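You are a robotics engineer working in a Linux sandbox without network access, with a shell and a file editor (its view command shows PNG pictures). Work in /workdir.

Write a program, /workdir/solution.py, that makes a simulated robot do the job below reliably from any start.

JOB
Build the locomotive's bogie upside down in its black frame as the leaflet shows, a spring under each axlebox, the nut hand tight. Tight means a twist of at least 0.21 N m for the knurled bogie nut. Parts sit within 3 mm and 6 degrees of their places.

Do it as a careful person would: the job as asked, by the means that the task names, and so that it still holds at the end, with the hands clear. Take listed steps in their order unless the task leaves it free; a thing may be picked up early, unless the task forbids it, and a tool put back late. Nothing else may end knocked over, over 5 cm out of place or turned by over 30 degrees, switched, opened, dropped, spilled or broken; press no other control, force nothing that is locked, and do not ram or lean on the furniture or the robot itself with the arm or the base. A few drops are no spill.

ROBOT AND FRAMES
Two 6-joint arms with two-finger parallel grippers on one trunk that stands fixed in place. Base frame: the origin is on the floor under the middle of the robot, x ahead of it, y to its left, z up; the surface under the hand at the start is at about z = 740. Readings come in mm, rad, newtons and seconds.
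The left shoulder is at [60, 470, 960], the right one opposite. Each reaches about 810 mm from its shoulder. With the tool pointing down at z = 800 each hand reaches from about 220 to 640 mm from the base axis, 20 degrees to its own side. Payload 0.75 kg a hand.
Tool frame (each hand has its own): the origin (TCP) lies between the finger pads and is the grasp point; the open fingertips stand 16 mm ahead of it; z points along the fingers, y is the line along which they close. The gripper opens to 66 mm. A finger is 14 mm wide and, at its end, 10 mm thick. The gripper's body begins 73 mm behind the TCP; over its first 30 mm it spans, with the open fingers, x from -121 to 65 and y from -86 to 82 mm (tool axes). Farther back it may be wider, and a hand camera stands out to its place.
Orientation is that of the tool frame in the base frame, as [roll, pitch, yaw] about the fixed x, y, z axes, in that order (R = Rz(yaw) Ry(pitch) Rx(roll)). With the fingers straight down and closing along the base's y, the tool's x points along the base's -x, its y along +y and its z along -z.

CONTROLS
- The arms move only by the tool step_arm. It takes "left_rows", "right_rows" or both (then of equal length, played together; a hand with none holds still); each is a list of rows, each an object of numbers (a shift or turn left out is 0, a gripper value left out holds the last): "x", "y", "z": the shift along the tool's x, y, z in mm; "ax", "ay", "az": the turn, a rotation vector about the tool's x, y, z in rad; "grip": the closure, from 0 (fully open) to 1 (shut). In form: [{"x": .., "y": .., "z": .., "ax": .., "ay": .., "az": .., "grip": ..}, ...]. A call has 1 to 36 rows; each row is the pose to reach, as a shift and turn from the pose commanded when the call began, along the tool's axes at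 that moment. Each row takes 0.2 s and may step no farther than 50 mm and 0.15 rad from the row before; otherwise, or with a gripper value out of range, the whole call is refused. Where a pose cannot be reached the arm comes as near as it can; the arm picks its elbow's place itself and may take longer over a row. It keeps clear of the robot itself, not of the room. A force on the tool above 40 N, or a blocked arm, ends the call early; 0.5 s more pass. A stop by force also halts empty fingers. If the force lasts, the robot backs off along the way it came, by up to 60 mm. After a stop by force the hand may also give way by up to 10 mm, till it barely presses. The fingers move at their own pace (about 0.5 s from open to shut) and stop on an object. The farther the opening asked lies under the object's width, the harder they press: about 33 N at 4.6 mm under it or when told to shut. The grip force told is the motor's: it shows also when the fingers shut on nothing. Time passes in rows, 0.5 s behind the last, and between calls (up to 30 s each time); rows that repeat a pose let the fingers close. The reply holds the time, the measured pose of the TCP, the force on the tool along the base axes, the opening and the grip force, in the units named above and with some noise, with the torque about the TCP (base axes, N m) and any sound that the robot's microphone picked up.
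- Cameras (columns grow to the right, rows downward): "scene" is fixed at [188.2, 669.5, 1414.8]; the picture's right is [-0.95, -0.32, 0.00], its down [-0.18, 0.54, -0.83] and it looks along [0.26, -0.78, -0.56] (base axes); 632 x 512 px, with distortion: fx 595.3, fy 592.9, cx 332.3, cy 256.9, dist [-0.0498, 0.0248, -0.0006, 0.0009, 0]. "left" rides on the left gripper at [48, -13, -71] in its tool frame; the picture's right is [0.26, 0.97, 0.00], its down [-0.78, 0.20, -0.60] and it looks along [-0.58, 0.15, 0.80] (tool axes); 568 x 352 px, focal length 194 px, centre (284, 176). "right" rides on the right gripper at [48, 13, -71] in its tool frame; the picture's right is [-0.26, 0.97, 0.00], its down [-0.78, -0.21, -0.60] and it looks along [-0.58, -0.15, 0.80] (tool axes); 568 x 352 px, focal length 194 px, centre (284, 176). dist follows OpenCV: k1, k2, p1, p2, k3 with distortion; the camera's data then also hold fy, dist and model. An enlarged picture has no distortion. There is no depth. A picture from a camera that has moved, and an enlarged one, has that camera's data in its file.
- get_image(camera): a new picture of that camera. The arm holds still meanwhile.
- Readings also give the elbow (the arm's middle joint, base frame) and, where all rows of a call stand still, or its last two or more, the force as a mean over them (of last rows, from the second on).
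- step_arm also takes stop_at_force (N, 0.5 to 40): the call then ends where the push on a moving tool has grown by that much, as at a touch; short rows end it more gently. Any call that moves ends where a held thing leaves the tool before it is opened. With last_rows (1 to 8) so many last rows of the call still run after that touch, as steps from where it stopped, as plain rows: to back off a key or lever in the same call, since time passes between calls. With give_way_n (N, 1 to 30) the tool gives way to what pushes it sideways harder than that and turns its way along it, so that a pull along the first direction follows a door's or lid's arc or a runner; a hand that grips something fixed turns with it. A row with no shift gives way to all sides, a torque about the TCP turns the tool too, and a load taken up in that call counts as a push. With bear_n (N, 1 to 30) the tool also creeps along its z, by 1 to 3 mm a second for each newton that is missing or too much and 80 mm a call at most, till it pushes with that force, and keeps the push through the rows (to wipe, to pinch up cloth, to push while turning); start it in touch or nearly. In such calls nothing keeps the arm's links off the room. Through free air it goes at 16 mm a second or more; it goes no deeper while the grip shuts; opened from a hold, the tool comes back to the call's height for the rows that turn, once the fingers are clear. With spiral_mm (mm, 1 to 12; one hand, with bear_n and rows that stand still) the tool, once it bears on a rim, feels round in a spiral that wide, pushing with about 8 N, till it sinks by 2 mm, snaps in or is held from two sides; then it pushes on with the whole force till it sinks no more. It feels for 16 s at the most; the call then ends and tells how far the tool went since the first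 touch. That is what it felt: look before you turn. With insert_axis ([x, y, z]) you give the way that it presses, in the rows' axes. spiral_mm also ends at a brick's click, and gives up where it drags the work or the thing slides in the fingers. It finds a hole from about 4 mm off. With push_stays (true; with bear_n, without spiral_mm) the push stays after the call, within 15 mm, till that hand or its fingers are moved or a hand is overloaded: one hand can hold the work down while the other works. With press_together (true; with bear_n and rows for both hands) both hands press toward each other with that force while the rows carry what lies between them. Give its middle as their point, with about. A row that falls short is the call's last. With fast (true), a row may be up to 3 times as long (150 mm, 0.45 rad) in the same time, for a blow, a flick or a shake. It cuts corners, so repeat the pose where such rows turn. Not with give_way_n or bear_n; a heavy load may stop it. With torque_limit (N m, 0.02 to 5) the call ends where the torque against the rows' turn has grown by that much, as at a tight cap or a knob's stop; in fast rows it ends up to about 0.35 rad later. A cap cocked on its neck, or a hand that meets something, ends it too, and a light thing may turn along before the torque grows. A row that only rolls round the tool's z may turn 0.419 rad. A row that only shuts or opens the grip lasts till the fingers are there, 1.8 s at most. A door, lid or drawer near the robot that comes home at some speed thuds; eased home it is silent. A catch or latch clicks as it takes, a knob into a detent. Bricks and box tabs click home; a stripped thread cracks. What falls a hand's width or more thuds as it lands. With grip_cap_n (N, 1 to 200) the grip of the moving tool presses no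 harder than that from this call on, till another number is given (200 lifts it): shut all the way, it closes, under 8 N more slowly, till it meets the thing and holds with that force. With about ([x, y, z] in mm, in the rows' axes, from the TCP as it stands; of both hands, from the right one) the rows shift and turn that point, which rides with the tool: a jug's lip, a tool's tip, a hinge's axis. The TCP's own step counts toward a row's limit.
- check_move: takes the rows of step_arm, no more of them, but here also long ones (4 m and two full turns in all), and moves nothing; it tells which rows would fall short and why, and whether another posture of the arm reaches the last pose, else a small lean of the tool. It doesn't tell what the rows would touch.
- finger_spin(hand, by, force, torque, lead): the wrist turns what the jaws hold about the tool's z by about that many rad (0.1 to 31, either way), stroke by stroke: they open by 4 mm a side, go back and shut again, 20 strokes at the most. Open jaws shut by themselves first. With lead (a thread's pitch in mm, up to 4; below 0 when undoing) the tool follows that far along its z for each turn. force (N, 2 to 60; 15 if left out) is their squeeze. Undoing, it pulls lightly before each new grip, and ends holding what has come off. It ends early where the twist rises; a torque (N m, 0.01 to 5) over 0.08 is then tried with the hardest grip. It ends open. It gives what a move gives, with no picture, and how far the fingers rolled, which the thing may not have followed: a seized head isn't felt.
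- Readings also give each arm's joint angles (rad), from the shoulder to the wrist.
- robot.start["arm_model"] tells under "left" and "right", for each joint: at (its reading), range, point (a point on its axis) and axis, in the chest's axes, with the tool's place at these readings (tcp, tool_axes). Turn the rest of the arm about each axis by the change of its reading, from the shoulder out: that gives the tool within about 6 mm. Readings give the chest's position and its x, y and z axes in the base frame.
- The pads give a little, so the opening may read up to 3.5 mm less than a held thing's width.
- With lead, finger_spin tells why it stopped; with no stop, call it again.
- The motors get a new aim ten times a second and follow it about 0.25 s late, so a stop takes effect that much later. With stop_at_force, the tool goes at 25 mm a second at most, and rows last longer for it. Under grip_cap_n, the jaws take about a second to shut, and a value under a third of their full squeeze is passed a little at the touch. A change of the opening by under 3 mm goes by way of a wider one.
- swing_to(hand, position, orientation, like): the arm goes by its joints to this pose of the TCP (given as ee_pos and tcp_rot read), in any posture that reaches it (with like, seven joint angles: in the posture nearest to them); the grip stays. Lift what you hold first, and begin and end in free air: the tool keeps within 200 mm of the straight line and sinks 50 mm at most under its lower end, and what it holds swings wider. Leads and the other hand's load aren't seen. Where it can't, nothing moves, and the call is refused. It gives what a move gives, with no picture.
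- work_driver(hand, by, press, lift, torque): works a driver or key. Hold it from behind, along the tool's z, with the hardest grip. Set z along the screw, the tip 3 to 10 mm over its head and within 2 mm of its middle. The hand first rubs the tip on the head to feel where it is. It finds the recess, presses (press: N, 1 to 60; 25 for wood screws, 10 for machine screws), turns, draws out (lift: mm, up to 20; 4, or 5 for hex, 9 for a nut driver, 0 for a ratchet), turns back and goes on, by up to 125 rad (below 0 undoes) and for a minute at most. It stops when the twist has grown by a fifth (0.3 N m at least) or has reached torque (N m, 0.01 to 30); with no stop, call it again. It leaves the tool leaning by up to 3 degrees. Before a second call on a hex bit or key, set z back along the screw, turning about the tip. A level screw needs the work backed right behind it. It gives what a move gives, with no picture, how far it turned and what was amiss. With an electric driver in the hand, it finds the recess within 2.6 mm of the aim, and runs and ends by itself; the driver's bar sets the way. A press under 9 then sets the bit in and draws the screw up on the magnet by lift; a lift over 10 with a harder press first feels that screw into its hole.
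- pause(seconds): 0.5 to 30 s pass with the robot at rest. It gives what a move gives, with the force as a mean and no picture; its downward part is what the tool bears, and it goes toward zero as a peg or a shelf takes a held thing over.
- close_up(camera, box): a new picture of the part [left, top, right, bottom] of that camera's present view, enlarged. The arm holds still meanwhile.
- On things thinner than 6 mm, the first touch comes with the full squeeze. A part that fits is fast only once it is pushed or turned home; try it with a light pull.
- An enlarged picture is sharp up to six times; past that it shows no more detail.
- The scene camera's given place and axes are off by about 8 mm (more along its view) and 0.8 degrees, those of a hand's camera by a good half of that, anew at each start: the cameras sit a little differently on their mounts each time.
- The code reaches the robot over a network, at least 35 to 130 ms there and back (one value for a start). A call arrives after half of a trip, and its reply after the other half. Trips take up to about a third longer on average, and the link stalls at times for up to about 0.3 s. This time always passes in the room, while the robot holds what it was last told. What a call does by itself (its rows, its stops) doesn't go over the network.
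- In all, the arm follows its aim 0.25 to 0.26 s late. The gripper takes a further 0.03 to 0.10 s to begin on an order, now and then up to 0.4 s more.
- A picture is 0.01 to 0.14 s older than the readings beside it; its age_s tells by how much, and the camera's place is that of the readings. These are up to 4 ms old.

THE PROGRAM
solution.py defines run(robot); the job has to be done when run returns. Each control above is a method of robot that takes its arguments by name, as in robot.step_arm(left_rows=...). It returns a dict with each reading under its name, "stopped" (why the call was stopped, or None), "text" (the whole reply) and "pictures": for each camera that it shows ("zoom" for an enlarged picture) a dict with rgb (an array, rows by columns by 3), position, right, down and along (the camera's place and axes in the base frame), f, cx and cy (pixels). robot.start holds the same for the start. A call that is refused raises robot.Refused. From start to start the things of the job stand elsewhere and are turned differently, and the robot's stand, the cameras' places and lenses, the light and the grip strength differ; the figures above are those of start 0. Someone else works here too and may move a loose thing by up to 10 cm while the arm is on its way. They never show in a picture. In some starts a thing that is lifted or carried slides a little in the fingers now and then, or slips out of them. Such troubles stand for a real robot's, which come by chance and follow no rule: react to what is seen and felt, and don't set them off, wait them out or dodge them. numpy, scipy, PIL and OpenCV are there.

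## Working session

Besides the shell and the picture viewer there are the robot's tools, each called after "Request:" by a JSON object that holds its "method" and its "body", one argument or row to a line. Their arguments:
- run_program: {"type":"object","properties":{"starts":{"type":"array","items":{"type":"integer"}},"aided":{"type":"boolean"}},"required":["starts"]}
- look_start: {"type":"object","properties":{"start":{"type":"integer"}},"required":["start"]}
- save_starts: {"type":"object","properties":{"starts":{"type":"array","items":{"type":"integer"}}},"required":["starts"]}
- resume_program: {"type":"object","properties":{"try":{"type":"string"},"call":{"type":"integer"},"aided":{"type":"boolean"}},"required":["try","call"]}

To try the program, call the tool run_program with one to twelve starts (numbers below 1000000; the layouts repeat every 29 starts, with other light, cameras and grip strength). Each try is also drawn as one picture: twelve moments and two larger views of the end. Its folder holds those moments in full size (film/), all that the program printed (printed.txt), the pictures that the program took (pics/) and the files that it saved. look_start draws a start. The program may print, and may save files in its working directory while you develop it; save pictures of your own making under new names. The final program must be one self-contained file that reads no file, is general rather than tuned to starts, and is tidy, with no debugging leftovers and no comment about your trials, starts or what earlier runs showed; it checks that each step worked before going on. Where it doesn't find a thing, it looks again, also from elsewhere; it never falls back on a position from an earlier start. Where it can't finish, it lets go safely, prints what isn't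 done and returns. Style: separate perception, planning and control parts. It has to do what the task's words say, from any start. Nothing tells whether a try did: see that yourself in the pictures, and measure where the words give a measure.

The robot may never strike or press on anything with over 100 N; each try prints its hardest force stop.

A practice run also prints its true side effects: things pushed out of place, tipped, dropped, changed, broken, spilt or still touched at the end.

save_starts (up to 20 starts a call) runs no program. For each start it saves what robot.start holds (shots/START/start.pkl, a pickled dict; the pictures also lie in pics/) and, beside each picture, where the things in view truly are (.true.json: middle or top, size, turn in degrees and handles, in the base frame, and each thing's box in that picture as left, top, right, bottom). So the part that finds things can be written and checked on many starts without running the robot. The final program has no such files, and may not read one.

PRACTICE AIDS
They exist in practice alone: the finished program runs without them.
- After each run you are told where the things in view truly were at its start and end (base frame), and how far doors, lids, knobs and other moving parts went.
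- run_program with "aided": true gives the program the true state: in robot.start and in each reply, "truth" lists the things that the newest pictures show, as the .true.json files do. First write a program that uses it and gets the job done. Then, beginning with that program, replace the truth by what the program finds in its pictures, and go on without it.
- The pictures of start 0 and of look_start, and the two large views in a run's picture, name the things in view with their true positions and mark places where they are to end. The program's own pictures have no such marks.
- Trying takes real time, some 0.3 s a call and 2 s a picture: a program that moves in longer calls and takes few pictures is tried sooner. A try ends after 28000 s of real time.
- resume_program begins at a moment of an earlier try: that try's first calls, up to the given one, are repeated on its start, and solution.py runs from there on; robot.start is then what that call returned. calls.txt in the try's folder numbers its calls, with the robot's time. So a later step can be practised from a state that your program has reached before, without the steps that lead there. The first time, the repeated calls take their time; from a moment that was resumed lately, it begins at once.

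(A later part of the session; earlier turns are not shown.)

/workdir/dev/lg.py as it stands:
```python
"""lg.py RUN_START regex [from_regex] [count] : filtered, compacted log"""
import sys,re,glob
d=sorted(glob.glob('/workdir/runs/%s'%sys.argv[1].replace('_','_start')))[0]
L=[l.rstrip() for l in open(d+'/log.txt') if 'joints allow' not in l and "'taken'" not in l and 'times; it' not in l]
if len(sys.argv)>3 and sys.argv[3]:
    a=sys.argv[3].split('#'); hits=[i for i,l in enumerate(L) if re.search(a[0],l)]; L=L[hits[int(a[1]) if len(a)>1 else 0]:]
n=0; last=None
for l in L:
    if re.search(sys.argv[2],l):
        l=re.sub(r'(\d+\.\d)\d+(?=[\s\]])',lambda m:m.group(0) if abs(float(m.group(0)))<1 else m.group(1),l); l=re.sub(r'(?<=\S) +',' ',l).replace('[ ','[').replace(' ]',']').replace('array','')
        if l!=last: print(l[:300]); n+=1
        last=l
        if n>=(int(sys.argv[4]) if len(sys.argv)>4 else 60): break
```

Request:
{"method": "run_program", "body": {
  "starts": [46,49,50,51,53,54,55,56,57]
}}

```text
start 46: the program ran to its end; ended at 1518 s after 970 calls; force stops 1, the hardest at 40 N; side effects: none; picture: runs/055_start46/film.png
truly, at the start (base frame, mm): bogie frame middle [357.0, -394.0, 779.0], turned 66.0 degrees; bogie spring middle [589.0, 142.0, 747.0], turned -140.0 degrees; bronze axlebox middle [431.0, 207.0, 751.0], turned 95.0 degrees; bogie spring middle [350.0, -226.0, 747.0], turned -7.0 degrees; bronze axlebox middle [275.0, -26.0, 749.0], turned 70.0 degrees; bogie spring middle [322.0, 194.0, 746.0], turned 0.0 degrees; bronze axlebox middle [387.0, 103.0, 761.0], turned -2.0 degrees; bogie spring middle [537.0, -243.0, 747.0], turned 13.0 degrees; bronze axlebox middle [482.0, -208.0, 749.0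], turned -32.0 degrees; wheel set middle [495.0, 119.0, 791.0], turned -90.0 degrees; wheel set middle [495.0, 14.0, 791.0], turned -90.0 degrees; keep plate middle [475.0, -100.0, 764.0], turned 0.0 degrees; thick washer middle [337.0, -95.0, 760.0], turned -90.0 degrees; knurled bogie nut middle [404.0, 42.0, 759.0], turned -126.0 degrees; bogie parts board middle [437.0, -5.0, 766.0], turned -90.0 degrees; whistle disc middle [459.0, 293.0, 758.0], turned -90.0 degrees
truly, at the end (base frame, mm): bogie frame middle [356.0, -394.0, 779.0], turned 66.0 degrees; bronze axlebox middle [359.0, -461.0, 779.0], turned 66.0 degrees; bogie spring middle [353.0, -327.0, 761.0], turned 13.0 degrees; bronze axlebox middle [408.0, -351.0, 779.0], turned -114.0 degrees; bogie spring middle [305.0, -437.0, 761.0], turned 31.0 degrees; bronze axlebox middle [305.0, -437.0, 779.0], turned -114.0 degrees; bronze axlebox middle [353.0, -327.0, 779.0], turned 66.0 degrees; wheel set middle [380.0, -338.0, 784.0], turned -114.0 degrees; wheel set middle [332.0, -448.0, 784.0], turned -114.0 degrees; keep plate middle [356.0, -394.0, 796.0], turned -114.0 degrees; thick washer middle [356.0, -394.0, 802.0], turned -130.0 degrees; knurled bogie nut middle [356.0, -394.0, 813.0], turned 161.0 degrees; pivot pin middle [460.0, 480.0, 761.0], turned -90.0 degrees; valve bonnet middle [463.0, 415.0, 768.0], turned -90.0 degrees; copper washer middle [463.0, 350.0, 759.0], turned -90.0 degrees; whistle parts board middle [499.0, 465.0, 753.0], turned -90.0 degrees
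The bogie is built and its nut is tight.

start 49: the program ran to its end; ended at 1534 s after 923 calls; force stops 0; side effects: none; picture: runs/055_start49/film.png
truly, at the start (base frame, mm): bogie frame middle [461.0, -400.0, 779.0], turned -163.0 degrees; bogie spring middle [340.0, 260.0, 747.0], turned -146.0 degrees; bronze axlebox middle [641.0, 182.0, 749.0], turned -112.0 degrees; bogie spring middle [439.0, 103.0, 757.0], turned 15.0 degrees; bronze axlebox middle [325.0, -143.0, 751.0], turned -178.0 degrees; bogie spring middle [397.0, -159.0, 747.0], turned 51.0 degrees; bronze axlebox middle [565.0, -169.0, 751.0], turned 163.0 degrees; bogie spring middle [414.0, 161.0, 757.0], turned -108.0 degrees; bronze axlebox middle [503.0, -124.0, 761.0], turned -87.0 degrees; wheel set middle [534.0, 245.0, 782.0], turned 175.0 degrees; wheel set middle [545.0, 65.0, 791.0], turned -90.0 degrees; keep plate middle [525.0, -50.0, 764.0], turned 0.0 degrees; thick washer middle [387.0, -45.0, 760.0], turned -90.0 degrees; knurled bogie nut middle [416.0, -115.0, 759.0], turned -177.0 degrees; bogie parts board middle [487.0, 45.0, 766.0], turned -90.0 degrees; whistle disc middle [509.0, 343.0, 758.0], turned -90.0 degrees
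truly, at the end (base frame, mm): bogie frame middle [461.0, -401.0, 779.0], turned -163.0 degrees; bogie spring middle [412.0, -447.0, 761.0], turned 126.0 degrees; bronze axlebox middle [412.0, -447.0, 779.0], turned -163.0 degrees; bogie spring middle [526.0, -412.0, 761.0], turned -88.0 degrees; bronze axlebox middle [509.0, -355.0, 779.0], turned -163.0 degrees; bogie spring middle [509.0, -355.0, 761.0], turned 7.0 degrees; bronze axlebox middle [395.0, -390.0, 779.0], turned -163.0 degrees; bogie spring middle [394.0, -390.0, 761.0], turned 150.0 degrees; wheel set middle [404.0, -418.0, 784.0], turned -163.0 degrees; wheel set middle [518.0, -382.0, 784.0], turned 17.0 degrees; keep plate middle [461.0, -400.0, 796.0], turned 17.0 degrees; thick washer middle [460.0, -401.0, 802.0], turned -138.0 degrees; knurled bogie nut middle [461.0, -401.0, 813.0], turned 135.0 degrees; valve bonnet middle [513.0, 465.0, 768.0], turned -90.0 degrees; pivot pin middle [510.0, 530.0, 761.0], turned -90.0 degrees; copper washer middle [513.0, 400.0, 759.0], turned -90.0 degrees
The bogie is built and its nut is tight.

start 50: the program ran to its end; ended at 1255 s after 782 calls; force stops 0; side effects: none; picture: runs/055_start50/film.png
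truly, at the start (base frame, mm): bogie frame middle [411.0, -365.0, 779.0], turned -141.0 degrees; bogie spring middle [355.0, -153.0, 746.0], turned 179.0 degrees; bronze axlebox middle [339.0, 254.0, 751.0], turned 0.0 degrees; bogie spring middle [393.0, -189.0, 747.0], turned 161.0 degrees; bronze axlebox middle [279.0, 191.0, 749.0], turned 138.0 degrees; bogie spring middle [505.0, -151.0, 746.0], turned 179.0 degrees; bronze axlebox middle [353.0, -243.0, 751.0], turned 51.0 degrees; bogie spring middle [352.0, -182.0, 747.0], turned -78.0 degrees; bronze axlebox middle [375.0, 77.0, 761.0], turned 65.0 degrees; wheel set middle [552.0, 201.0, 783.0], turned 100.0 degrees; wheel set middle [495.0, 64.0, 791.0], turned -90.0 degrees; keep plate middle [475.0, -50.0, 764.0], turned 0.0 degrees; thick washer middle [337.0, -45.0, 760.0], turned -90.0 degrees; knurled bogie nut middle [271.0, -126.0, 749.0], turned -67.0 degrees; bogie parts board middle [437.0, 45.0, 766.0], turned -90.0 degrees; green t-shirt middle [457.0, -609.0, 773.0]
truly, at the end (base frame, mm): bogie frame middle [411.0, -365.0, 779.0], turned -140.0 degrees; bronze axlebox middle [384.0, -427.0, 779.0], turned -140.0 degrees; bronze axlebox middle [345.0, -380.0, 779.0], turned 40.0 degrees; bronze axlebox middle [438.0, -304.0, 779.0], turned 40.0 degrees; bogie spring middle [438.0, -304.0, 761.0], turned -99.0 degrees; bronze axlebox middle [476.0, -350.0, 779.0], turned 40.0 degrees; wheel set middle [364.0, -403.0, 784.0], turned 40.0 degrees; wheel set middle [456.0, -327.0, 784.0], turned 40.0 degrees; keep plate middle [411.0, -365.0, 796.0], turned -140.0 degrees; thick washer middle [411.0, -365.0, 802.0], turned -111.0 degrees; knurled bogie nut middle [411.0, -365.0, 813.0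], turned -82.0 degrees; valve bonnet middle [463.0, 465.0, 768.0], turned -90.0 degrees; pivot pin middle [460.0, 530.0, 761.0], turned -90.0 degrees; copper washer middle [463.0, 400.0, 759.0], turned -90.0 degrees; green t-shirt middle [457.0, -609.0, 773.0]; whistle disc middle [459.0, 343.0, 758.0], turned -90.0 degrees
The bogie is built and its nut is tight.

start 51: the program ran to its end; ended at 2374 s after 1571 calls; force stops 11, the hardest at 40 N; side effects: none; picture: runs/055_start51/film.png
truly, at the start (base frame, mm): bogie frame middle [540.0, -313.0, 779.0], turned 9.0 degrees; bogie spring middle [413.0, 38.0, 757.0], turned -47.0 degrees; bronze axlebox middle [445.0, -180.0, 761.0], turned 158.0 degrees; bogie spring middle [428.0, -13.0, 757.0], turned 91.0 degrees; bronze axlebox middle [377.0, 111.0, 749.0], turned 124.0 degrees; bogie spring middle [382.0, -59.0, 747.0], turned -168.0 degrees; bronze axlebox middle [528.0, 35.0, 761.0], turned 115.0 degrees; bogie spring middle [443.0, 109.0, 757.0], turned 31.0 degrees; bronze axlebox middle [380.0, -9.0, 751.0], turned -32.0 degrees; wheel set middle [608.0, 145.0, 784.0], turned -170.0 degrees; wheel set middle [623.0, -3.0, 789.0], turned 88.0 degrees; keep plate middle [575.0, -100.0, 764.0], turned 0.0 degrees; thick washer middle [437.0, -95.0, 760.0], turned -90.0 degrees; bogie parts board middle [537.0, -5.0, 766.0], turned -90.0 degrees; whistle disc middle [559.0, 293.0, 758.0], turned -90.0 degrees; copper washer middle [563.0, 350.0, 759.0], turned -90.0 degrees
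truly, at the end (base frame, mm): bogie frame middle [528.0, -308.0, 779.0], turned 5.0 degrees; bogie spring middle [466.0, -284.0, 761.0], turned -130.0 degrees; bronze axlebox middle [586.0, -273.0, 779.0], turned -175.0 degrees; bronze axlebox middle [466.0, -284.0, 778.0], turned -175.0 degrees; bogie spring middle [586.0, -272.0, 761.0], turned -177.0 degrees; bronze axlebox middle [471.0, -343.0, 779.0], turned 6.0 degrees; bogie spring middle [471.0, -343.0, 761.0], turned 7.0 degrees; wheel set middle [589.0, -302.0, 784.0], turned 5.0 degrees; wheel set middle [437.0, -501.0, 779.0], turned 165.0 degrees; keep plate middle [546.0, -105.0, 764.0], turned 2.0 degrees; thick washer middle [408.0, -103.0, 760.0], turned -89.0 degrees; knurled bogie nut middle [556.0, -415.0, 749.0], turned -6.0 degrees; pivot pin middle [560.0, 480.0, 761.0], turned -90.0 degrees; valve bonnet middle [563.0, 415.0, 768.0], turned -90.0 degrees; copper washer middle [563.0, 350.0, 759.0], turned -90.0 degrees; green t-shirt middle [557.0, -659.0, 773.0]
Not done: the wheel set could not be fitted. Still to be fitted: wheel set, keep plate, washer, nut

start 53: the program ran to its end; ended at 1282 s after 794 calls; force stops 1, the hardest at 40 N; side effects: none; picture: runs/055_start53/film.png
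truly, at the start (base frame, mm): bogie frame middle [457.0, -347.0, 779.0], turned 84.0 degrees; bogie spring middle [377.0, 172.0, 757.0], turned 12.0 degrees; bronze axlebox middle [475.0, 211.0, 751.0], turned 172.0 degrees; bogie spring middle [321.0, 87.0, 747.0], turned 175.0 degrees; bronze axlebox middle [395.0, -204.0, 749.0], turned 108.0 degrees; bogie spring middle [342.0, -179.0, 747.0], turned -13.0 degrees; bronze axlebox middle [327.0, -47.0, 749.0], turned -33.0 degrees; bogie spring middle [428.0, 137.0, 757.0], turned 7.0 degrees; bronze axlebox middle [516.0, -164.0, 761.0], turned 18.0 degrees; wheel set middle [588.0, 159.0, 784.0], turned 92.0 degrees; wheel set middle [545.0, 14.0, 791.0], turned -90.0 degrees; keep plate middle [525.0, -100.0, 764.0], turned 0.0 degrees; thick washer middle [387.0, -95.0, 760.0], turned -90.0 degrees; knurled bogie nut middle [332.0, 32.0, 749.0], turned 36.0 degrees; bogie parts board middle [487.0, -5.0, 766.0], turned -90.0 degrees; whistle disc middle [509.0, 293.0, 758.0], turned -90.0 degrees
truly, at the end (base frame, mm): bogie frame middle [457.0, -348.0, 779.0], turned 84.0 degrees; bronze axlebox middle [480.0, -410.0, 779.0], turned 84.0 degrees; bronze axlebox middle [493.0, -291.0, 779.0], turned 84.0 degrees; bogie spring middle [420.0, -404.0, 761.0], turned 31.0 degrees; bronze axlebox middle [421.0, -404.0, 779.0], turned 84.0 degrees; wheel set middle [449.0, -408.0, 784.0], turned -96.0 degrees; wheel set middle [462.0, -288.0, 784.0], turned -96.0 degrees; keep plate middle [456.0, -347.0, 796.0], turned 84.0 degrees; thick washer middle [457.0, -348.0, 802.0], turned -96.0 degrees; knurled bogie nut middle [457.0, -348.0, 813.0], turned 55.0 degrees; whistle parts board middle [549.0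, 465.0, 753.0], turned -90.0 degrees; green t-shirt middle [507.0, -659.0, 773.0]; whistle disc middle [509.0, 293.0, 758.0], turned -90.0 degrees; whistle bowl middle [577.0, 295.0, 799.0], turned -90.0 degrees
The bogie is built and its nut is tight.

start 54: the program ran to its end; ended at 1342 s after 808 calls; force stops 0; side effects: none; picture: runs/055_start54/film.png
truly, at the start (base frame, mm): bogie frame middle [386.0, -386.0, 779.0], turned -51.0 degrees; bogie spring middle [405.0, -194.0, 746.0], turned 180.0 degrees; bronze axlebox middle [281.0, 208.0, 751.0], turned 105.0 degrees; bogie spring middle [328.0, 201.0, 747.0], turned 10.0 degrees; bronze axlebox middle [599.0, 159.0, 749.0], turned 120.0 degrees; bogie spring middle [511.0, -193.0, 746.0], turned 1.0 degrees; bronze axlebox middle [285.0, -126.0, 751.0], turned -171.0 degrees; bogie spring middle [332.0, -140.0, 757.0], turned 39.0 degrees; bronze axlebox middle [463.0, -200.0, 756.0], turned -94.0 degrees; wheel set middle [472.0, 205.0, 779.0], turned 88.0 degrees; wheel set middle [495.0, 14.0, 791.0], turned -90.0 degrees; keep plate middle [475.0, -100.0, 764.0], turned 0.0 degrees; thick washer middle [337.0, -95.0, 760.0], turned -90.0 degrees; knurled bogie nut middle [345.0, 61.0, 759.0], turned 178.0 degrees; bogie parts board middle [437.0, -5.0, 766.0], turned -90.0 degrees; bogie leaflet middle [713.0, -190.0, 873.0], turned -96.0 degrees
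truly, at the end (base frame, mm): bogie frame middle [386.0, -385.0, 779.0], turned -51.0 degrees; bogie spring middle [372.0, -320.0, 761.0], turned 84.0 degrees; bronze axlebox middle [399.0, -451.0, 779.0], turned 129.0 degrees; bogie spring middle [446.0, -414.0, 761.0], turned -86.0 degrees; bronze axlebox middle [446.0, -414.0, 779.0], turned 129.0 degrees; bronze axlebox middle [325.0, -357.0, 779.0], turned 128.0 degrees; bronze axlebox middle [372.0, -320.0, 779.0], turned -51.0 degrees; wheel set middle [422.0, -433.0, 784.0], turned -51.0 degrees; wheel set middle [347.0, -339.0, 784.0], turned -52.0 degrees; keep plate middle [385.0, -385.0, 796.0], turned -51.0 degrees; thick washer middle [385.0, -385.0, 802.0], turned -178.0 degrees; knurled bogie nut middle [386.0, -385.0, 813.0], turned 94.0 degrees; pivot pin middle [460.0, 480.0, 761.0], turned -90.0 degrees; valve bonnet middle [463.0, 415.0, 768.0], turned -90.0 degrees; copper washer middle [463.0, 350.0, 759.0], turned -90.0 degrees; whistle parts board middle [499.0, 465.0, 753.0], turned -90.0 degrees
The bogie is built and its nut is tight.

start 55: the program ran to its end; ended at 1279 s after 762 calls; force stops 1, the hardest at 40 N; side effects: none; picture: runs/055_start55/film.png
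truly, at the start (base frame, mm): bogie frame middle [450.0, -330.0, 779.0], turned -16.0 degrees; bogie spring middle [346.0, 235.0, 747.0], turned 8.0 degrees; bronze axlebox middle [283.0, -32.0, 751.0], turned -96.0 degrees; bogie spring middle [280.0, 180.0, 747.0], turned 139.0 degrees; bronze axlebox middle [335.0, -163.0, 751.0], turned 53.0 degrees; bogie spring middle [292.0, 138.0, 747.0], turned -143.0 degrees; bronze axlebox middle [277.0, 105.0, 749.0], turned -107.0 degrees; bogie spring middle [323.0, -119.0, 757.0], turned -126.0 degrees; bronze axlebox middle [322.0, 194.0, 761.0], turned -11.0 degrees; wheel set middle [521.0, 283.0, 779.0], turned 91.0 degrees; wheel set middle [495.0, 65.0, 791.0], turned -90.0 degrees; keep plate middle [475.0, -50.0, 764.0], turned 0.0 degrees; thick washer middle [337.0, -45.0, 760.0], turned -90.0 degrees; knurled bogie nut middle [486.0, -150.0, 749.0], turned -131.0 degrees; bogie parts board middle [437.0, 45.0, 766.0], turned -90.0 degrees; whistle disc middle [459.0, 343.0, 758.0], turned -90.0 degrees
truly, at the end (base frame, mm): bogie frame middle [449.0, -330.0, 779.0], turned -16.0 degrees; bogie spring middle [498.0, -375.0, 761.0], turned -37.0 degrees; bronze axlebox middle [383.0, -341.0, 779.0], turned -16.0 degrees; bronze axlebox middle [400.0, -284.0, 779.0], turned -16.0 degrees; bronze axlebox middle [515.0, -318.0, 779.0], turned -16.0 degrees; wheel set middle [507.0, -348.0, 784.0], turned -16.0 degrees; wheel set middle [392.0, -313.0, 784.0], turned -16.0 degrees; keep plate middle [449.0, -329.0, 796.0], turned 163.0 degrees; thick washer middle [449.0, -330.0, 802.0], turned -122.0 degrees; knurled bogie nut middle [449.0, -330.0, 813.0], turned 144.0 degrees; valve bonnet middle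 [463.0, 465.0, 768.0], turned -90.0 degrees; pivot pin middle [460.0, 530.0, 761.0], turned -90.0 degrees; copper washer middle [463.0, 400.0, 759.0], turned -90.0 degrees; green t-shirt middle [457.0, -609.0, 773.0]; whistle bell middle [533.0, 415.0, 773.0], turned -90.0 degrees; spacer sleeve middle [533.0, 480.0, 771.0], turned -90.0 degrees
The bogie is built and its nut is tight.

start 56: the program ran to its end; ended at 1365 s after 798 calls; force stops 0; side effects: none; picture: runs/055_start56/film.png
truly, at the start (base frame, mm): bogie frame middle [481.0, -375.0, 779.0], turned 111.0 degrees; bogie spring middle [379.0, 65.0, 747.0], turned -13.0 degrees; bronze axlebox middle [543.0, 178.0, 751.0], turned 146.0 degrees; bogie spring middle [405.0, 106.0, 757.0], turned 67.0 degrees; bronze axlebox middle [653.0, 147.0, 751.0], turned -139.0 degrees; bogie spring middle [410.0, -246.0, 747.0], turned 28.0 degrees; bronze axlebox middle [462.0, 63.0, 761.0], turned 139.0 degrees; bogie spring middle [438.0, -182.0, 757.0], turned 102.0 degrees; bronze axlebox middle [379.0, -30.0, 749.0], turned -65.0 degrees; wheel set middle [595.0, 69.0, 791.0], turned -90.0 degrees; wheel set middle [595.0, -36.0, 791.0], turned -90.0 degrees; keep plate middle [575.0, -150.0, 764.0], turned 0.0 degrees; thick washer middle [437.0, -145.0, 760.0], turned -90.0 degrees; knurled bogie nut middle [389.0, -138.0, 750.0], turned -6.0 degrees; bogie parts board middle [537.0, -55.0, 766.0], turned -90.0 degrees; whistle disc middle [559.0, 243.0, 758.0], turned -90.0 degrees
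truly, at the end (base frame, mm): bogie frame middle [481.0, -375.0, 779.0], turned 111.0 degrees; bogie spring middle [474.0, -441.0, 761.0], turned -126.0 degrees; bogie spring middle [530.0, -420.0, 761.0], turned -101.0 degrees; bronze axlebox middle [530.0, -420.0, 779.0], turned 111.0 degrees; bogie spring middle [431.0, -330.0, 761.0], turned -131.0 degrees; bronze axlebox middle [487.0, -309.0, 779.0], turned 111.0 degrees; bronze axlebox middle [431.0, -330.0, 779.0], turned -69.0 degrees; wheel set middle [458.0, -319.0, 784.0], turned 111.0 degrees; wheel set middle [501.0, -431.0, 784.0], turned -69.0 degrees; keep plate middle [480.0, -375.0, 796.0], turned 111.0 degrees; thick washer middle [480.0, -375.0, 802.0], turned -116.0 degrees; knurled bogie nut middle [481.0, -375.0, 813.0], turned -4.0 degrees; pivot pin middle [560.0, 430.0, 761.0], turned -90.0 degrees; valve bonnet middle [563.0, 365.0, 768.0], turned -90.0 degrees; whistle parts board middle [599.0, 415.0, 753.0], turned -90.0 degrees; spacer sleeve middle [633.0, 380.0, 771.0], turned -90.0 degrees
The bogie is built and its nut is tight.

start 57: the program ran to its end; ended at 1364 s after 809 calls; force stops 0; side effects: none; picture: runs/055_start57/film.png
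truly, at the start (base frame, mm): bogie frame middle [415.0, -285.0, 779.0], turned -154.0 degrees; bogie spring middle [328.0, -87.0, 747.0], turned 118.0 degrees; bronze axlebox middle [475.0, 158.0, 761.0], turned 26.0 degrees; bogie spring middle [335.0, 207.0, 747.0], turned 80.0 degrees; bronze axlebox middle [496.0, -120.0, 761.0], turned -138.0 degrees; bogie spring middle [635.0, 153.0, 747.0], turned -13.0 degrees; bronze axlebox middle [466.0, 245.0, 751.0], turned 89.0 degrees; bogie spring middle [317.0, 249.0, 747.0], turned -141.0 degrees; bronze axlebox middle [366.0, -114.0, 761.0], turned -90.0 degrees; wheel set middle [572.0, 277.0, 779.0], turned 81.0 degrees; wheel set middle [545.0, 64.0, 791.0], turned -90.0 degrees; keep plate middle [525.0, -50.0, 764.0], turned 0.0 degrees; thick washer middle [387.0, -45.0, 760.0], turned -90.0 degrees; knurled bogie nut middle [319.0, -44.0, 749.0], turned 89.0 degrees; bogie parts board middle [487.0, 45.0, 766.0], turned -90.0 degrees; whistle disc middle [509.0, 343.0, 758.0], turned -90.0 degrees
truly, at the end (base frame, mm): bogie frame middle [414.0, -285.0, 779.0], turned -155.0 degrees; bronze axlebox middle [347.0, -283.0, 779.0], turned 25.0 degrees; bogie spring middle [480.0, -287.0, 761.0], turned -60.0 degrees; bronze axlebox middle [372.0, -338.0, 779.0], turned 25.0 degrees; bogie spring middle [346.0, -284.0, 761.0], turned 152.0 degrees; bronze axlebox middle [455.0, -232.0, 779.0], turned -155.0 degrees; wheel set middle [359.0, -310.0, 784.0], turned -155.0 degrees; wheel set middle [468.0, -259.0, 784.0], turned -155.0 degrees; keep plate middle [414.0, -285.0, 796.0], turned 25.0 degrees; thick washer middle [414.0, -285.0, 802.0], turned -110.0 degrees; knurled bogie nut middle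 [414.0, -285.0, 813.0], turned 91.0 degrees; valve bonnet middle [513.0, 465.0, 768.0], turned -90.0 degrees; pivot pin middle [510.0, 530.0, 761.0], turned -90.0 degrees; copper washer middle [513.0, 400.0, 759.0], turned -90.0 degrees; green t-shirt middle [507.0, -609.0, 773.0]; whistle disc middle [509.0, 343.0, 758.0], turned -90.0 degrees
The bogie is built and its nut is tight.
```

```bash
cd /workdir; cp -r src /tmp/src_055; python3 dev/lg.py 055_51 'PLAN|DRAG|!!|TROUBLE|LEAVE|BARRED|SEATED|PRESSED|LOST|pull|UNDO|END' 'PLAN wheel set' 200 | grep -v 'drag?' | cut -c1-140 | head -70; wc -l /tmp/sens/*
```

```text
PLAN wheel set left table [616.1 148.2 785.2] [448. 0. 789.] cost 4.4 lean [23.2 21.0] 13.0 27.0 33.0 [-6.7 0. 7.8] t 642.0 cpu 100.0
PLAN wheel set right seat [450.1 0.03 789.] [606.3 -296.2 794.6] cost 3.5 lean [21.0 33.9] 13.0 27.0 22.0 [0. 0. 6.] t 692.7 cpu 103.9
  SEATED wheel set 0.71 568 [0.39 0.66 0.02 -0.09 -0.02 -0.07]
PLAN parts board right table [544.8 3.3 740.] [519.7 -11.1 740.] cost 1.2 lean [0. 0.] 7.0 21.0 21.0 [-35. -100. 27.2] t 827.0 cpu 112.9
    pull [-25.1 -14.5 0.] [-7.3 6.0 0.] [17.9, 19.0, -5.8] 6.8
    pull [-31.6 -9.0 0.] [-6.5 6.0 0.] [-5.2, -12.5, 3.0] 6.8
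    pull [-37.6 -3.6 0.] [-6.1 5.8 0.] [-2.4, -12.8, 1.8] 6.8
    pull [-43.1 1.6 0.] [-5.0 5.3 0.] [-4.5, -16.0, 3.8] 6.7
    pull [-47.7 6.4 0.] [6.4 -4.6 0.] [-1.5, -10.1, 5.0] 6.8
  DRAGGED parts board [-25.1 -14.5 0.] [-31.9 -10.0 -0.]
PLAN wheel set right seat [598.4 0.63 790.0] [485.6 -315.9 793.7] cost 6.5 lean [49.2 22.2] 13.0 27.0 33.0 [-0. 0. 6.] t 868.9 cpu 113.6
  !! 560 step_arm stopped in row 6 (right hand): the force on the tool passed its limit at 40 {}
  !! 562 step_arm stopped in row 3 (right hand): the force on the tool passed its limit at 40 {}
  !! 564 step_arm stopped in row 3 (right hand): the force on the tool passed its limit at 40 {}
  !! 566 step_arm stopped in row 3 (right hand): the force on the tool passed its limit at 40 {}
  !! 568 step_arm stopped in row 3 (right hand): the force on the tool passed its limit at 40 {}
TROUBLE the arm was stopped on its way
  !! 569 step_arm stopped in row 6 (right hand): the force on the tool passed its limit at 40 {}
TROUBLE stopped in row 6 (right hand): the force on the tool passed its limit at 40 N (the readings are from after the stop); the commanded 
  !! 570 step_arm stopped in row 4 (right hand): the force on the tool passed its limit at 40 {}
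TROUBLE stopped in row 4 (right hand): the force on the tool passed its limit at 40 N (the readings are from after the stop); the commanded 
  LEAVE wheel set
PLAN wheel set right seat [586.6 0.74 823.2] [485.1 -315.6 793.5] cost 5.4 lean [47.0 30.2] 13.0 27.0 33.0 [-0. 0. 6.] t 938.6 cpu 115.7
LOST wheel set [586.6 0.74 823.2]
PLAN wheel set right seat [577.7 -3.7 784.6] [484.8 -316.0 791.9] cost 4.7 lean [38.2 21.5] 13.0 27.0 33.0 [-0. -0. 6.] t 964.4 cpu 117.6
  !! 609 step_arm stopped in row 21 (right hand): the force on the tool passed its limit at 4 {}
  !! 611 step_arm stopped in row 9 (right hand): the force on the tool passed its limit at 40 {}
  !! 613 step_arm stopped in row 7 (right hand): the force on the tool passed its limit at 40 {}
  !! 615 step_arm stopped in row 7 (right hand): the force on the tool passed its limit at 40 {}
TROUBLE the frame does not show where it was
PLAN wheel set right seat [450.5 -495.6 778.6] [485.3 -315.6 793.3] cost 0.24 lean [0. 0.26] 13.0 27.0 33.0 [0. 0. 6.] t 1094.6 cpu 122.0
  SEATED wheel set 0.49 517 [0.11 -3.1 1.1 3.6 0.63 -0.13]
  PRESSED 10.7 [-4.3, -1.7, 14.3]
  SEATED wheel set 0.49 511 [0.78 -3.2 0.44 3.1 0.56 0.4]
  SEATED wheel set 0.37 551 [1.1 2.3 -3.1 1.2 0.23 1.8]
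  SEATED wheel set 0.44 458 [3.3 -6.2 -1.9 1.1 0.18 -0.56]
  UNSEATED
PLAN wheel set right table [485.7 -318.8 785.6] [448. -496. 779.] cost 0.44 lean [2.9 0.] 13.0 27.0 33.0 [0. 0. 6.] t 1174.7 cpu 129.3
  SEATED axlebox 0.55 371 [0.36 -0.43 -0.91 0.2 -0.75 0.14]
  SEATED axlebox 0.28 327 [-3.4 5.5 0.95 1.0 -1.7 -0.01]
  SEATED axlebox 0.18 554 [0.73 0.78 -1.0 -2.3 -2.6 -1.0]
  SEATED axlebox 0.27 679 [0.56 0.02 -2.1 -2.9 1.8 -0.85]
  UNSEATED
LOST axlebox [490.3 -346.2 781.3]
PLAN axlebox right table [489.8 -340.9 802.1] [608. -464. 751.] cost 0.65 lean [22.1 0.] 18.6 32.6 27.6 [0. 0. 8.] t 1278.1 cpu 155.2
PLAN axlebox right seat [609.2 -461.7 751.] [490.2 -345.5 783.5] cost 0.38 lean [0. 0.39] 18.6 32.6 27.6 [0. 0. 8.] t 1310.9 cpu 156.5
  SEATED axlebox 0.65 390 [-0.18 -0.1 -1.4 0.41 -1.5 -0.74]
PLAN wheel set right seat [450.1 -494.8 779.] [484.7 -316.7 793.7] cost 0.24 lean [0. 0.85] 13.0 27.0 33.0 [0. 0. 6.] t 1348.8 cpu 160.5
  SEATED wheel set 0.37 527 [-0.46 -0.13 -3.7 -1.8 -0.32 0.25]
  PRESSED 10.4 [-10.0, -4.3, 13.7]
  SEATED wheel set 0.53 575 [-0.44 2.7 4.2 -5.1 -0.9 -0.1]
  SEATED wheel set 0.47 576 [0.91 2.2 3.2 -3.6 -0.63 0.18]
  SEATED wheel set 0.37 540 [0.69 0.42 -0.34 0.52 0.07 -1.5]
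  UNSEATED
PLAN wheel set right table [484.7 -312.9 789.3] [448. -496. 779.] cost 0.45 lean [5.5 0.] 13.0 27.0 33.0 [0. 0. 6.] t 1428.0 cpu 168.5
  SEATED axlebox 0.28 354 [-0.62 -2.0 0.08 0.21 -5.7 -0.69]
  SEATED axlebox 0.28 666 [0.88 0.45 -1.2 1.5 -0.25 0.62]
  SEATED axlebox 0.22 589 [0.22 -1.4 2.9 1.3 -1.4 -0.91]
  UNSEATED
LOST axlebox [480.0 -286.3 782.5]
  SEATED axlebox 0.58 362 [-0.28 0.19 -2.2 0.28 1.0 0.09]
PLAN frame right table [543.9 -306.5 743.3] [536.4 -293.5 743.3] cost 0.38 lean [7.2 7.2] 11.8 25.8 25.8 [-19.3 30. 48.9] t 1481.5 cpu 176.9
    pull [-7.5 12.9 0.] [-4.8 9.8 0.] [16.5, 2.0, -7.0] 11.9
    pull [-11.9 21.8 0.] [-2.2 6.0 0.] [9.4, -1.7, -8.7] 11.9
    pull [-13.9 27.2 0.] [-0.05 3.8 0.] [8.3, -2.6, -8.9] 11.9
  DRAGGED frame [-7.5 12.9 0.] [-7.8 9.9 -0.]
PLAN axlebox right table [484.2 -305.6 751.0] [608. -464. 751.] cost 2.1 lean [0.14 0.] 30.0 34.6 39.0 [4.5 0. 10.] t 1515.6 cpu 178.4
PLAN axlebox right table [486.6 -304.1 751.0] [608. -464. 751.] cost 2.3 lean [7.4 7.5] 30.0 34.6 39.0 [6.5 0. 10.] t 1523.1 cpu 180.3
PLAN axlebox right seat [608.2 -464.0 751.] [475.7 -273.5 781.0] cost 0.38 lean [0. 1.0] 18.6 32.6 27.6 [0. 0. 8.] t 1553.0 cpu 182.6
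  SEATED axlebox 0.56 417 [0.02 -0.47 -0.37 -0.42 0.02 0.12]
  29 /tmp/sens/5,-8.txt
  29 /tmp/sens/5,8.txt
  29 /tmp/sens/8,0.txt
  87 total
```

```bash
cd /workdir && ls runs | tail -12 && wc -l src/*.py && for f in /tmp/sens/*.txt; do echo $f; grep -c . $f; done | paste - - | head -20
```

```text
054_start26
054_start27
054_start28
055_start46
055_start49
055_start50
055_start51
055_start53
055_start54
055_start55
055_start56
055_start57
   237 src/a_geom.py
   190 src/b_shapes.py
   236 src/c_vision.py
   101 src/d_calib.py
   361 src/d_scene.py
   191 src/d_stock.py
   136 src/d_stray.py
   104 src/e_kin.py
   184 src/f_room.py
   556 src/f_task.py
   258 src/g_arm.py
   282 src/h_eyes.py
   492 src/i_job.py
  3328 total
/tmp/sens/5,-8.txt	29
/tmp/sens/5,8.txt	29
/tmp/sens/8,0.txt	29
```

```bash
cd /workdir && python3 dev/lg.py 055_51 'PLAN|TROUBLE|DRAGGED|PRESSED|ASTRAY|BARRED|LOST|UNSEAT|STOP' | cut -c1-220 | head -90
```

```text
PLAN spring right seat [389.6 -51.2 747.] [601.1 -265.3 760.8] cost 1.0 lean [0.01 0.18] 11.7 25.7 20.7 [0. 0. 13.] t 156.9 cpu 55.9
PLAN spring right seat [435.3 -4.9 757.0] [612.1 -324.9 765.4] cost 2.1 lean [7.5 7.9] 11.7 25.7 20.7 [2.5 0. 15.] t 199.0 cpu 58.0
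PLAN spring right table [419.9 45.8 757.] [464. -128. 757.] cost 1.0 lean [15.0 15.] 11.7 25.7 20.7 [-0. -0. 14.] t 239.0 cpu 62.7
PLAN spring right seat [464.9 -126.9 757.] [482.9 -286.3 764.1] cost 1.0 lean [0. 0.67] 11.7 25.7 20.7 [0. 0. 13.] t 271.0 cpu 64.1
PLAN spring left table [449.2 116.7 757.] [432. 0. 757.] cost 0.86 lean [7.4 7.5] 11.7 25.7 20.7 [0. 0. 13.] t 50.3 cpu 68.0
PLAN spring right seat [432.9 0.12 757.] [494.2 -345.1 764.9] cost 2.0 lean [7.5 7.5] 11.7 25.7 20.7 [2.5 0. 15.] t 321.1 cpu 69.2
PLAN axlebox right seat [454. -172.2 761.0] [601.7 -265.6 782.6] cost 0.45 lean [0.08 0.51] 18.6 32.6 27.6 [0. 0. 8.] t 400.3 cpu 72.8
PLAN axlebox right seat [387.4 -1.2 751.0] [611.5 -324.6 783.8] cost 0.66 lean [0.14 0.66] 18.6 26.6 27.6 [0. 0. 8.] t 458.4 cpu 77.8
PLAN axlebox right table [383.1 118.6 749.3] [464. -464. 752.4] cost 2.8 lean [37.5 42.5] 30.0 44.0 39.0 [0. 0. 16.] t 506.9 cpu 84.8
PLAN axlebox right seat [465.7 -462.5 751.] [482.4 -286.1 782.4] cost 0.40 lean [0. 0.81] 18.6 32.6 27.6 [0. 0. 8.] t 547.2 cpu 87.4
PLAN axlebox left table [536.4 44.4 761.0] [384. -16. 751.] cost 1.8 lean [22.6 22.5] 18.6 32.6 23.6 [0. 0. 11.] t 352.5 cpu 92.1
PLAN axlebox right seat [384.6 -16.9 751.] [493.6 -345.0 782.7] cost 1.1 lean [0. 0.57] 18.6 32.6 27.6 [0. 0. 17.] t 604.6 cpu 94.6
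PLAN wheel set left table [616.1 148.2 785.2] [448. 0. 789.] cost 4.4 lean [23.2 21.0] 13.0 27.0 33.0 [-6.7 0. 7.8] t 642.0 cpu 100.0
PLAN wheel set right seat [450.1 0.03 789.] [606.3 -296.2 794.6] cost 3.5 lean [21.0 33.9] 13.0 27.0 22.0 [0. 0. 6.] t 692.7 cpu 103.9
PLAN parts board right table [544.8 3.3 740.] [519.7 -11.1 740.] cost 1.2 lean [0. 0.] 7.0 21.0 21.0 [-35. -100. 27.2] t 827.0 cpu 112.9
  DRAGGED parts board [-25.1 -14.5 0.] [-31.9 -10.0 -0.]
PLAN wheel set right seat [598.4 0.63 790.0] [485.6 -315.9 793.7] cost 6.5 lean [49.2 22.2] 13.0 27.0 33.0 [-0. 0. 6.] t 868.9 cpu 113.6
      rows 560 right 31 STOP [601.3 10.6 867.9] 12.8
      rows 562 right 35 STOP [596.2 8.1 860.3] 12.8
      rows 564 right 36 STOP [594.2 5.1 860.3] 12.8
      rows 566 right 36 STOP [592.9 3.9 862.1] 12.8
      rows 568 right 36 STOP [586.9 -0.06 852.9] 12.8
TROUBLE the arm was stopped on its way
      rows 569 right 11 STOP [586.3 -1.1 854.1] 12.8
TROUBLE stopped in row 6 (right hand): the force on the tool passed its limit at 40 N (the readings are from after the stop); the commanded pose is now the measured one
      rows 570 right 15 STOP [585.6 -3.1 852.4] 12.8
TROUBLE stopped in row 4 (right hand): the force on the tool passed its limit at 40 N (the readings are from after the stop); the commanded pose is now the measured one
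PLAN wheel set right seat [586.6 0.74 823.2] [485.1 -315.6 793.5] cost 5.4 lean [47.0 30.2] 13.0 27.0 33.0 [-0. 0. 6.] t 938.6 cpu 115.7
LOST wheel set [586.6 0.74 823.2]
PLAN wheel set right seat [577.7 -3.7 784.6] [484.8 -316.0 791.9] cost 4.7 lean [38.2 21.5] 13.0 27.0 33.0 [-0. -0. 6.] t 964.4 cpu 117.6
      rows 609 right 21 STOP [582.1 -1.2 847.4] 12.4
      rows 611 right 34 STOP [562.1 -48.4 828.5] 12.4
      rows 613 right 36 STOP [551.7 -51.2 836.4] 12.4
      rows 615 right 36 STOP [547.4 -72.0 832.2] 12.4
TROUBLE the frame does not show where it was
PLAN wheel set right seat [450.5 -495.6 778.6] [485.3 -315.6 793.3] cost 0.24 lean [0. 0.26] 13.0 27.0 33.0 [0. 0. 6.] t 1094.6 cpu 122.0
  PRESSED 10.7 [-4.3, -1.7, 14.3]
  UNSEATED
PLAN wheel set right table [485.7 -318.8 785.6] [448. -496. 779.] cost 0.44 lean [2.9 0.] 13.0 27.0 33.0 [0. 0. 6.] t 1174.7 cpu 129.3
  UNSEATED
LOST axlebox [490.3 -346.2 781.3]
  ASTRAY axlebox [192, 197] 0.6 [-59.6 -25.5 57.6] 22.1
PLAN axlebox right table [489.8 -340.9 802.1] [608. -464. 751.] cost 0.65 lean [22.1 0.] 18.6 32.6 27.6 [0. 0. 8.] t 1278.1 cpu 155.2
PLAN axlebox right seat [609.2 -461.7 751.] [490.2 -345.5 783.5] cost 0.38 lean [0. 0.39] 18.6 32.6 27.6 [0. 0. 8.] t 1310.9 cpu 156.5
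PLAN wheel set right seat [450.1 -494.8 779.] [484.7 -316.7 793.7] cost 0.24 lean [0. 0.85] 13.0 27.0 33.0 [0. 0. 6.] t 1348.8 cpu 160.5
  PRESSED 10.4 [-10.0, -4.3, 13.7]
  UNSEATED
PLAN wheel set right table [484.7 -312.9 789.3] [448. -496. 779.] cost 0.45 lean [5.5 0.] 13.0 27.0 33.0 [0. 0. 6.] t 1428.0 cpu 168.5
  UNSEATED
LOST axlebox [480.0 -286.3 782.5]
PLAN frame right table [543.9 -306.5 743.3] [536.4 -293.5 743.3] cost 0.38 lean [7.2 7.2] 11.8 25.8 25.8 [-19.3 30. 48.9] t 1481.5 cpu 176.9
  DRAGGED frame [-7.5 12.9 0.] [-7.8 9.9 -0.]
PLAN axlebox right table [484.2 -305.6 751.0] [608. -464. 751.] cost 2.1 lean [0.14 0.] 30.0 34.6 39.0 [4.5 0. 10.] t 1515.6 cpu 178.4
PLAN axlebox right table [486.6 -304.1 751.0] [608. -464. 751.] cost 2.3 lean [7.4 7.5] 30.0 34.6 39.0 [6.5 0. 10.] t 1523.1 cpu 180.3
PLAN axlebox right seat [608.2 -464.0 751.] [475.7 -273.5 781.0] cost 0.38 lean [0. 1.0] 18.6 32.6 27.6 [0. 0. 8.] t 1553.0 cpu 182.6
PLAN wheel set right seat [450.6 -495.8 779.] [479.1 -303.3 793.2] cost 0.24 lean [0. 0.88] 13.0 27.0 33.0 [0. 0. 6.] t 1592.9 cpu 186.9
  PRESSED 10.9 [-5.4, -1.9, 13.1]
  UNSEATED
PLAN wheel set right table [480.1 -306.4 786.0] [448. -496. 779.] cost 0.45 lean [3.8 0.] 13.0 27.0 33.0 [0. 0. 6.] t 1665.0 cpu 194.3
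PLAN wheel set right seat [448.9 -495.0 779.] [479.1 -303.0 792.8] cost 0.24 lean [0. 0.5] 13.0 27.0 33.0 [0. 0. 6.] t 1706.3 cpu 197.8
```

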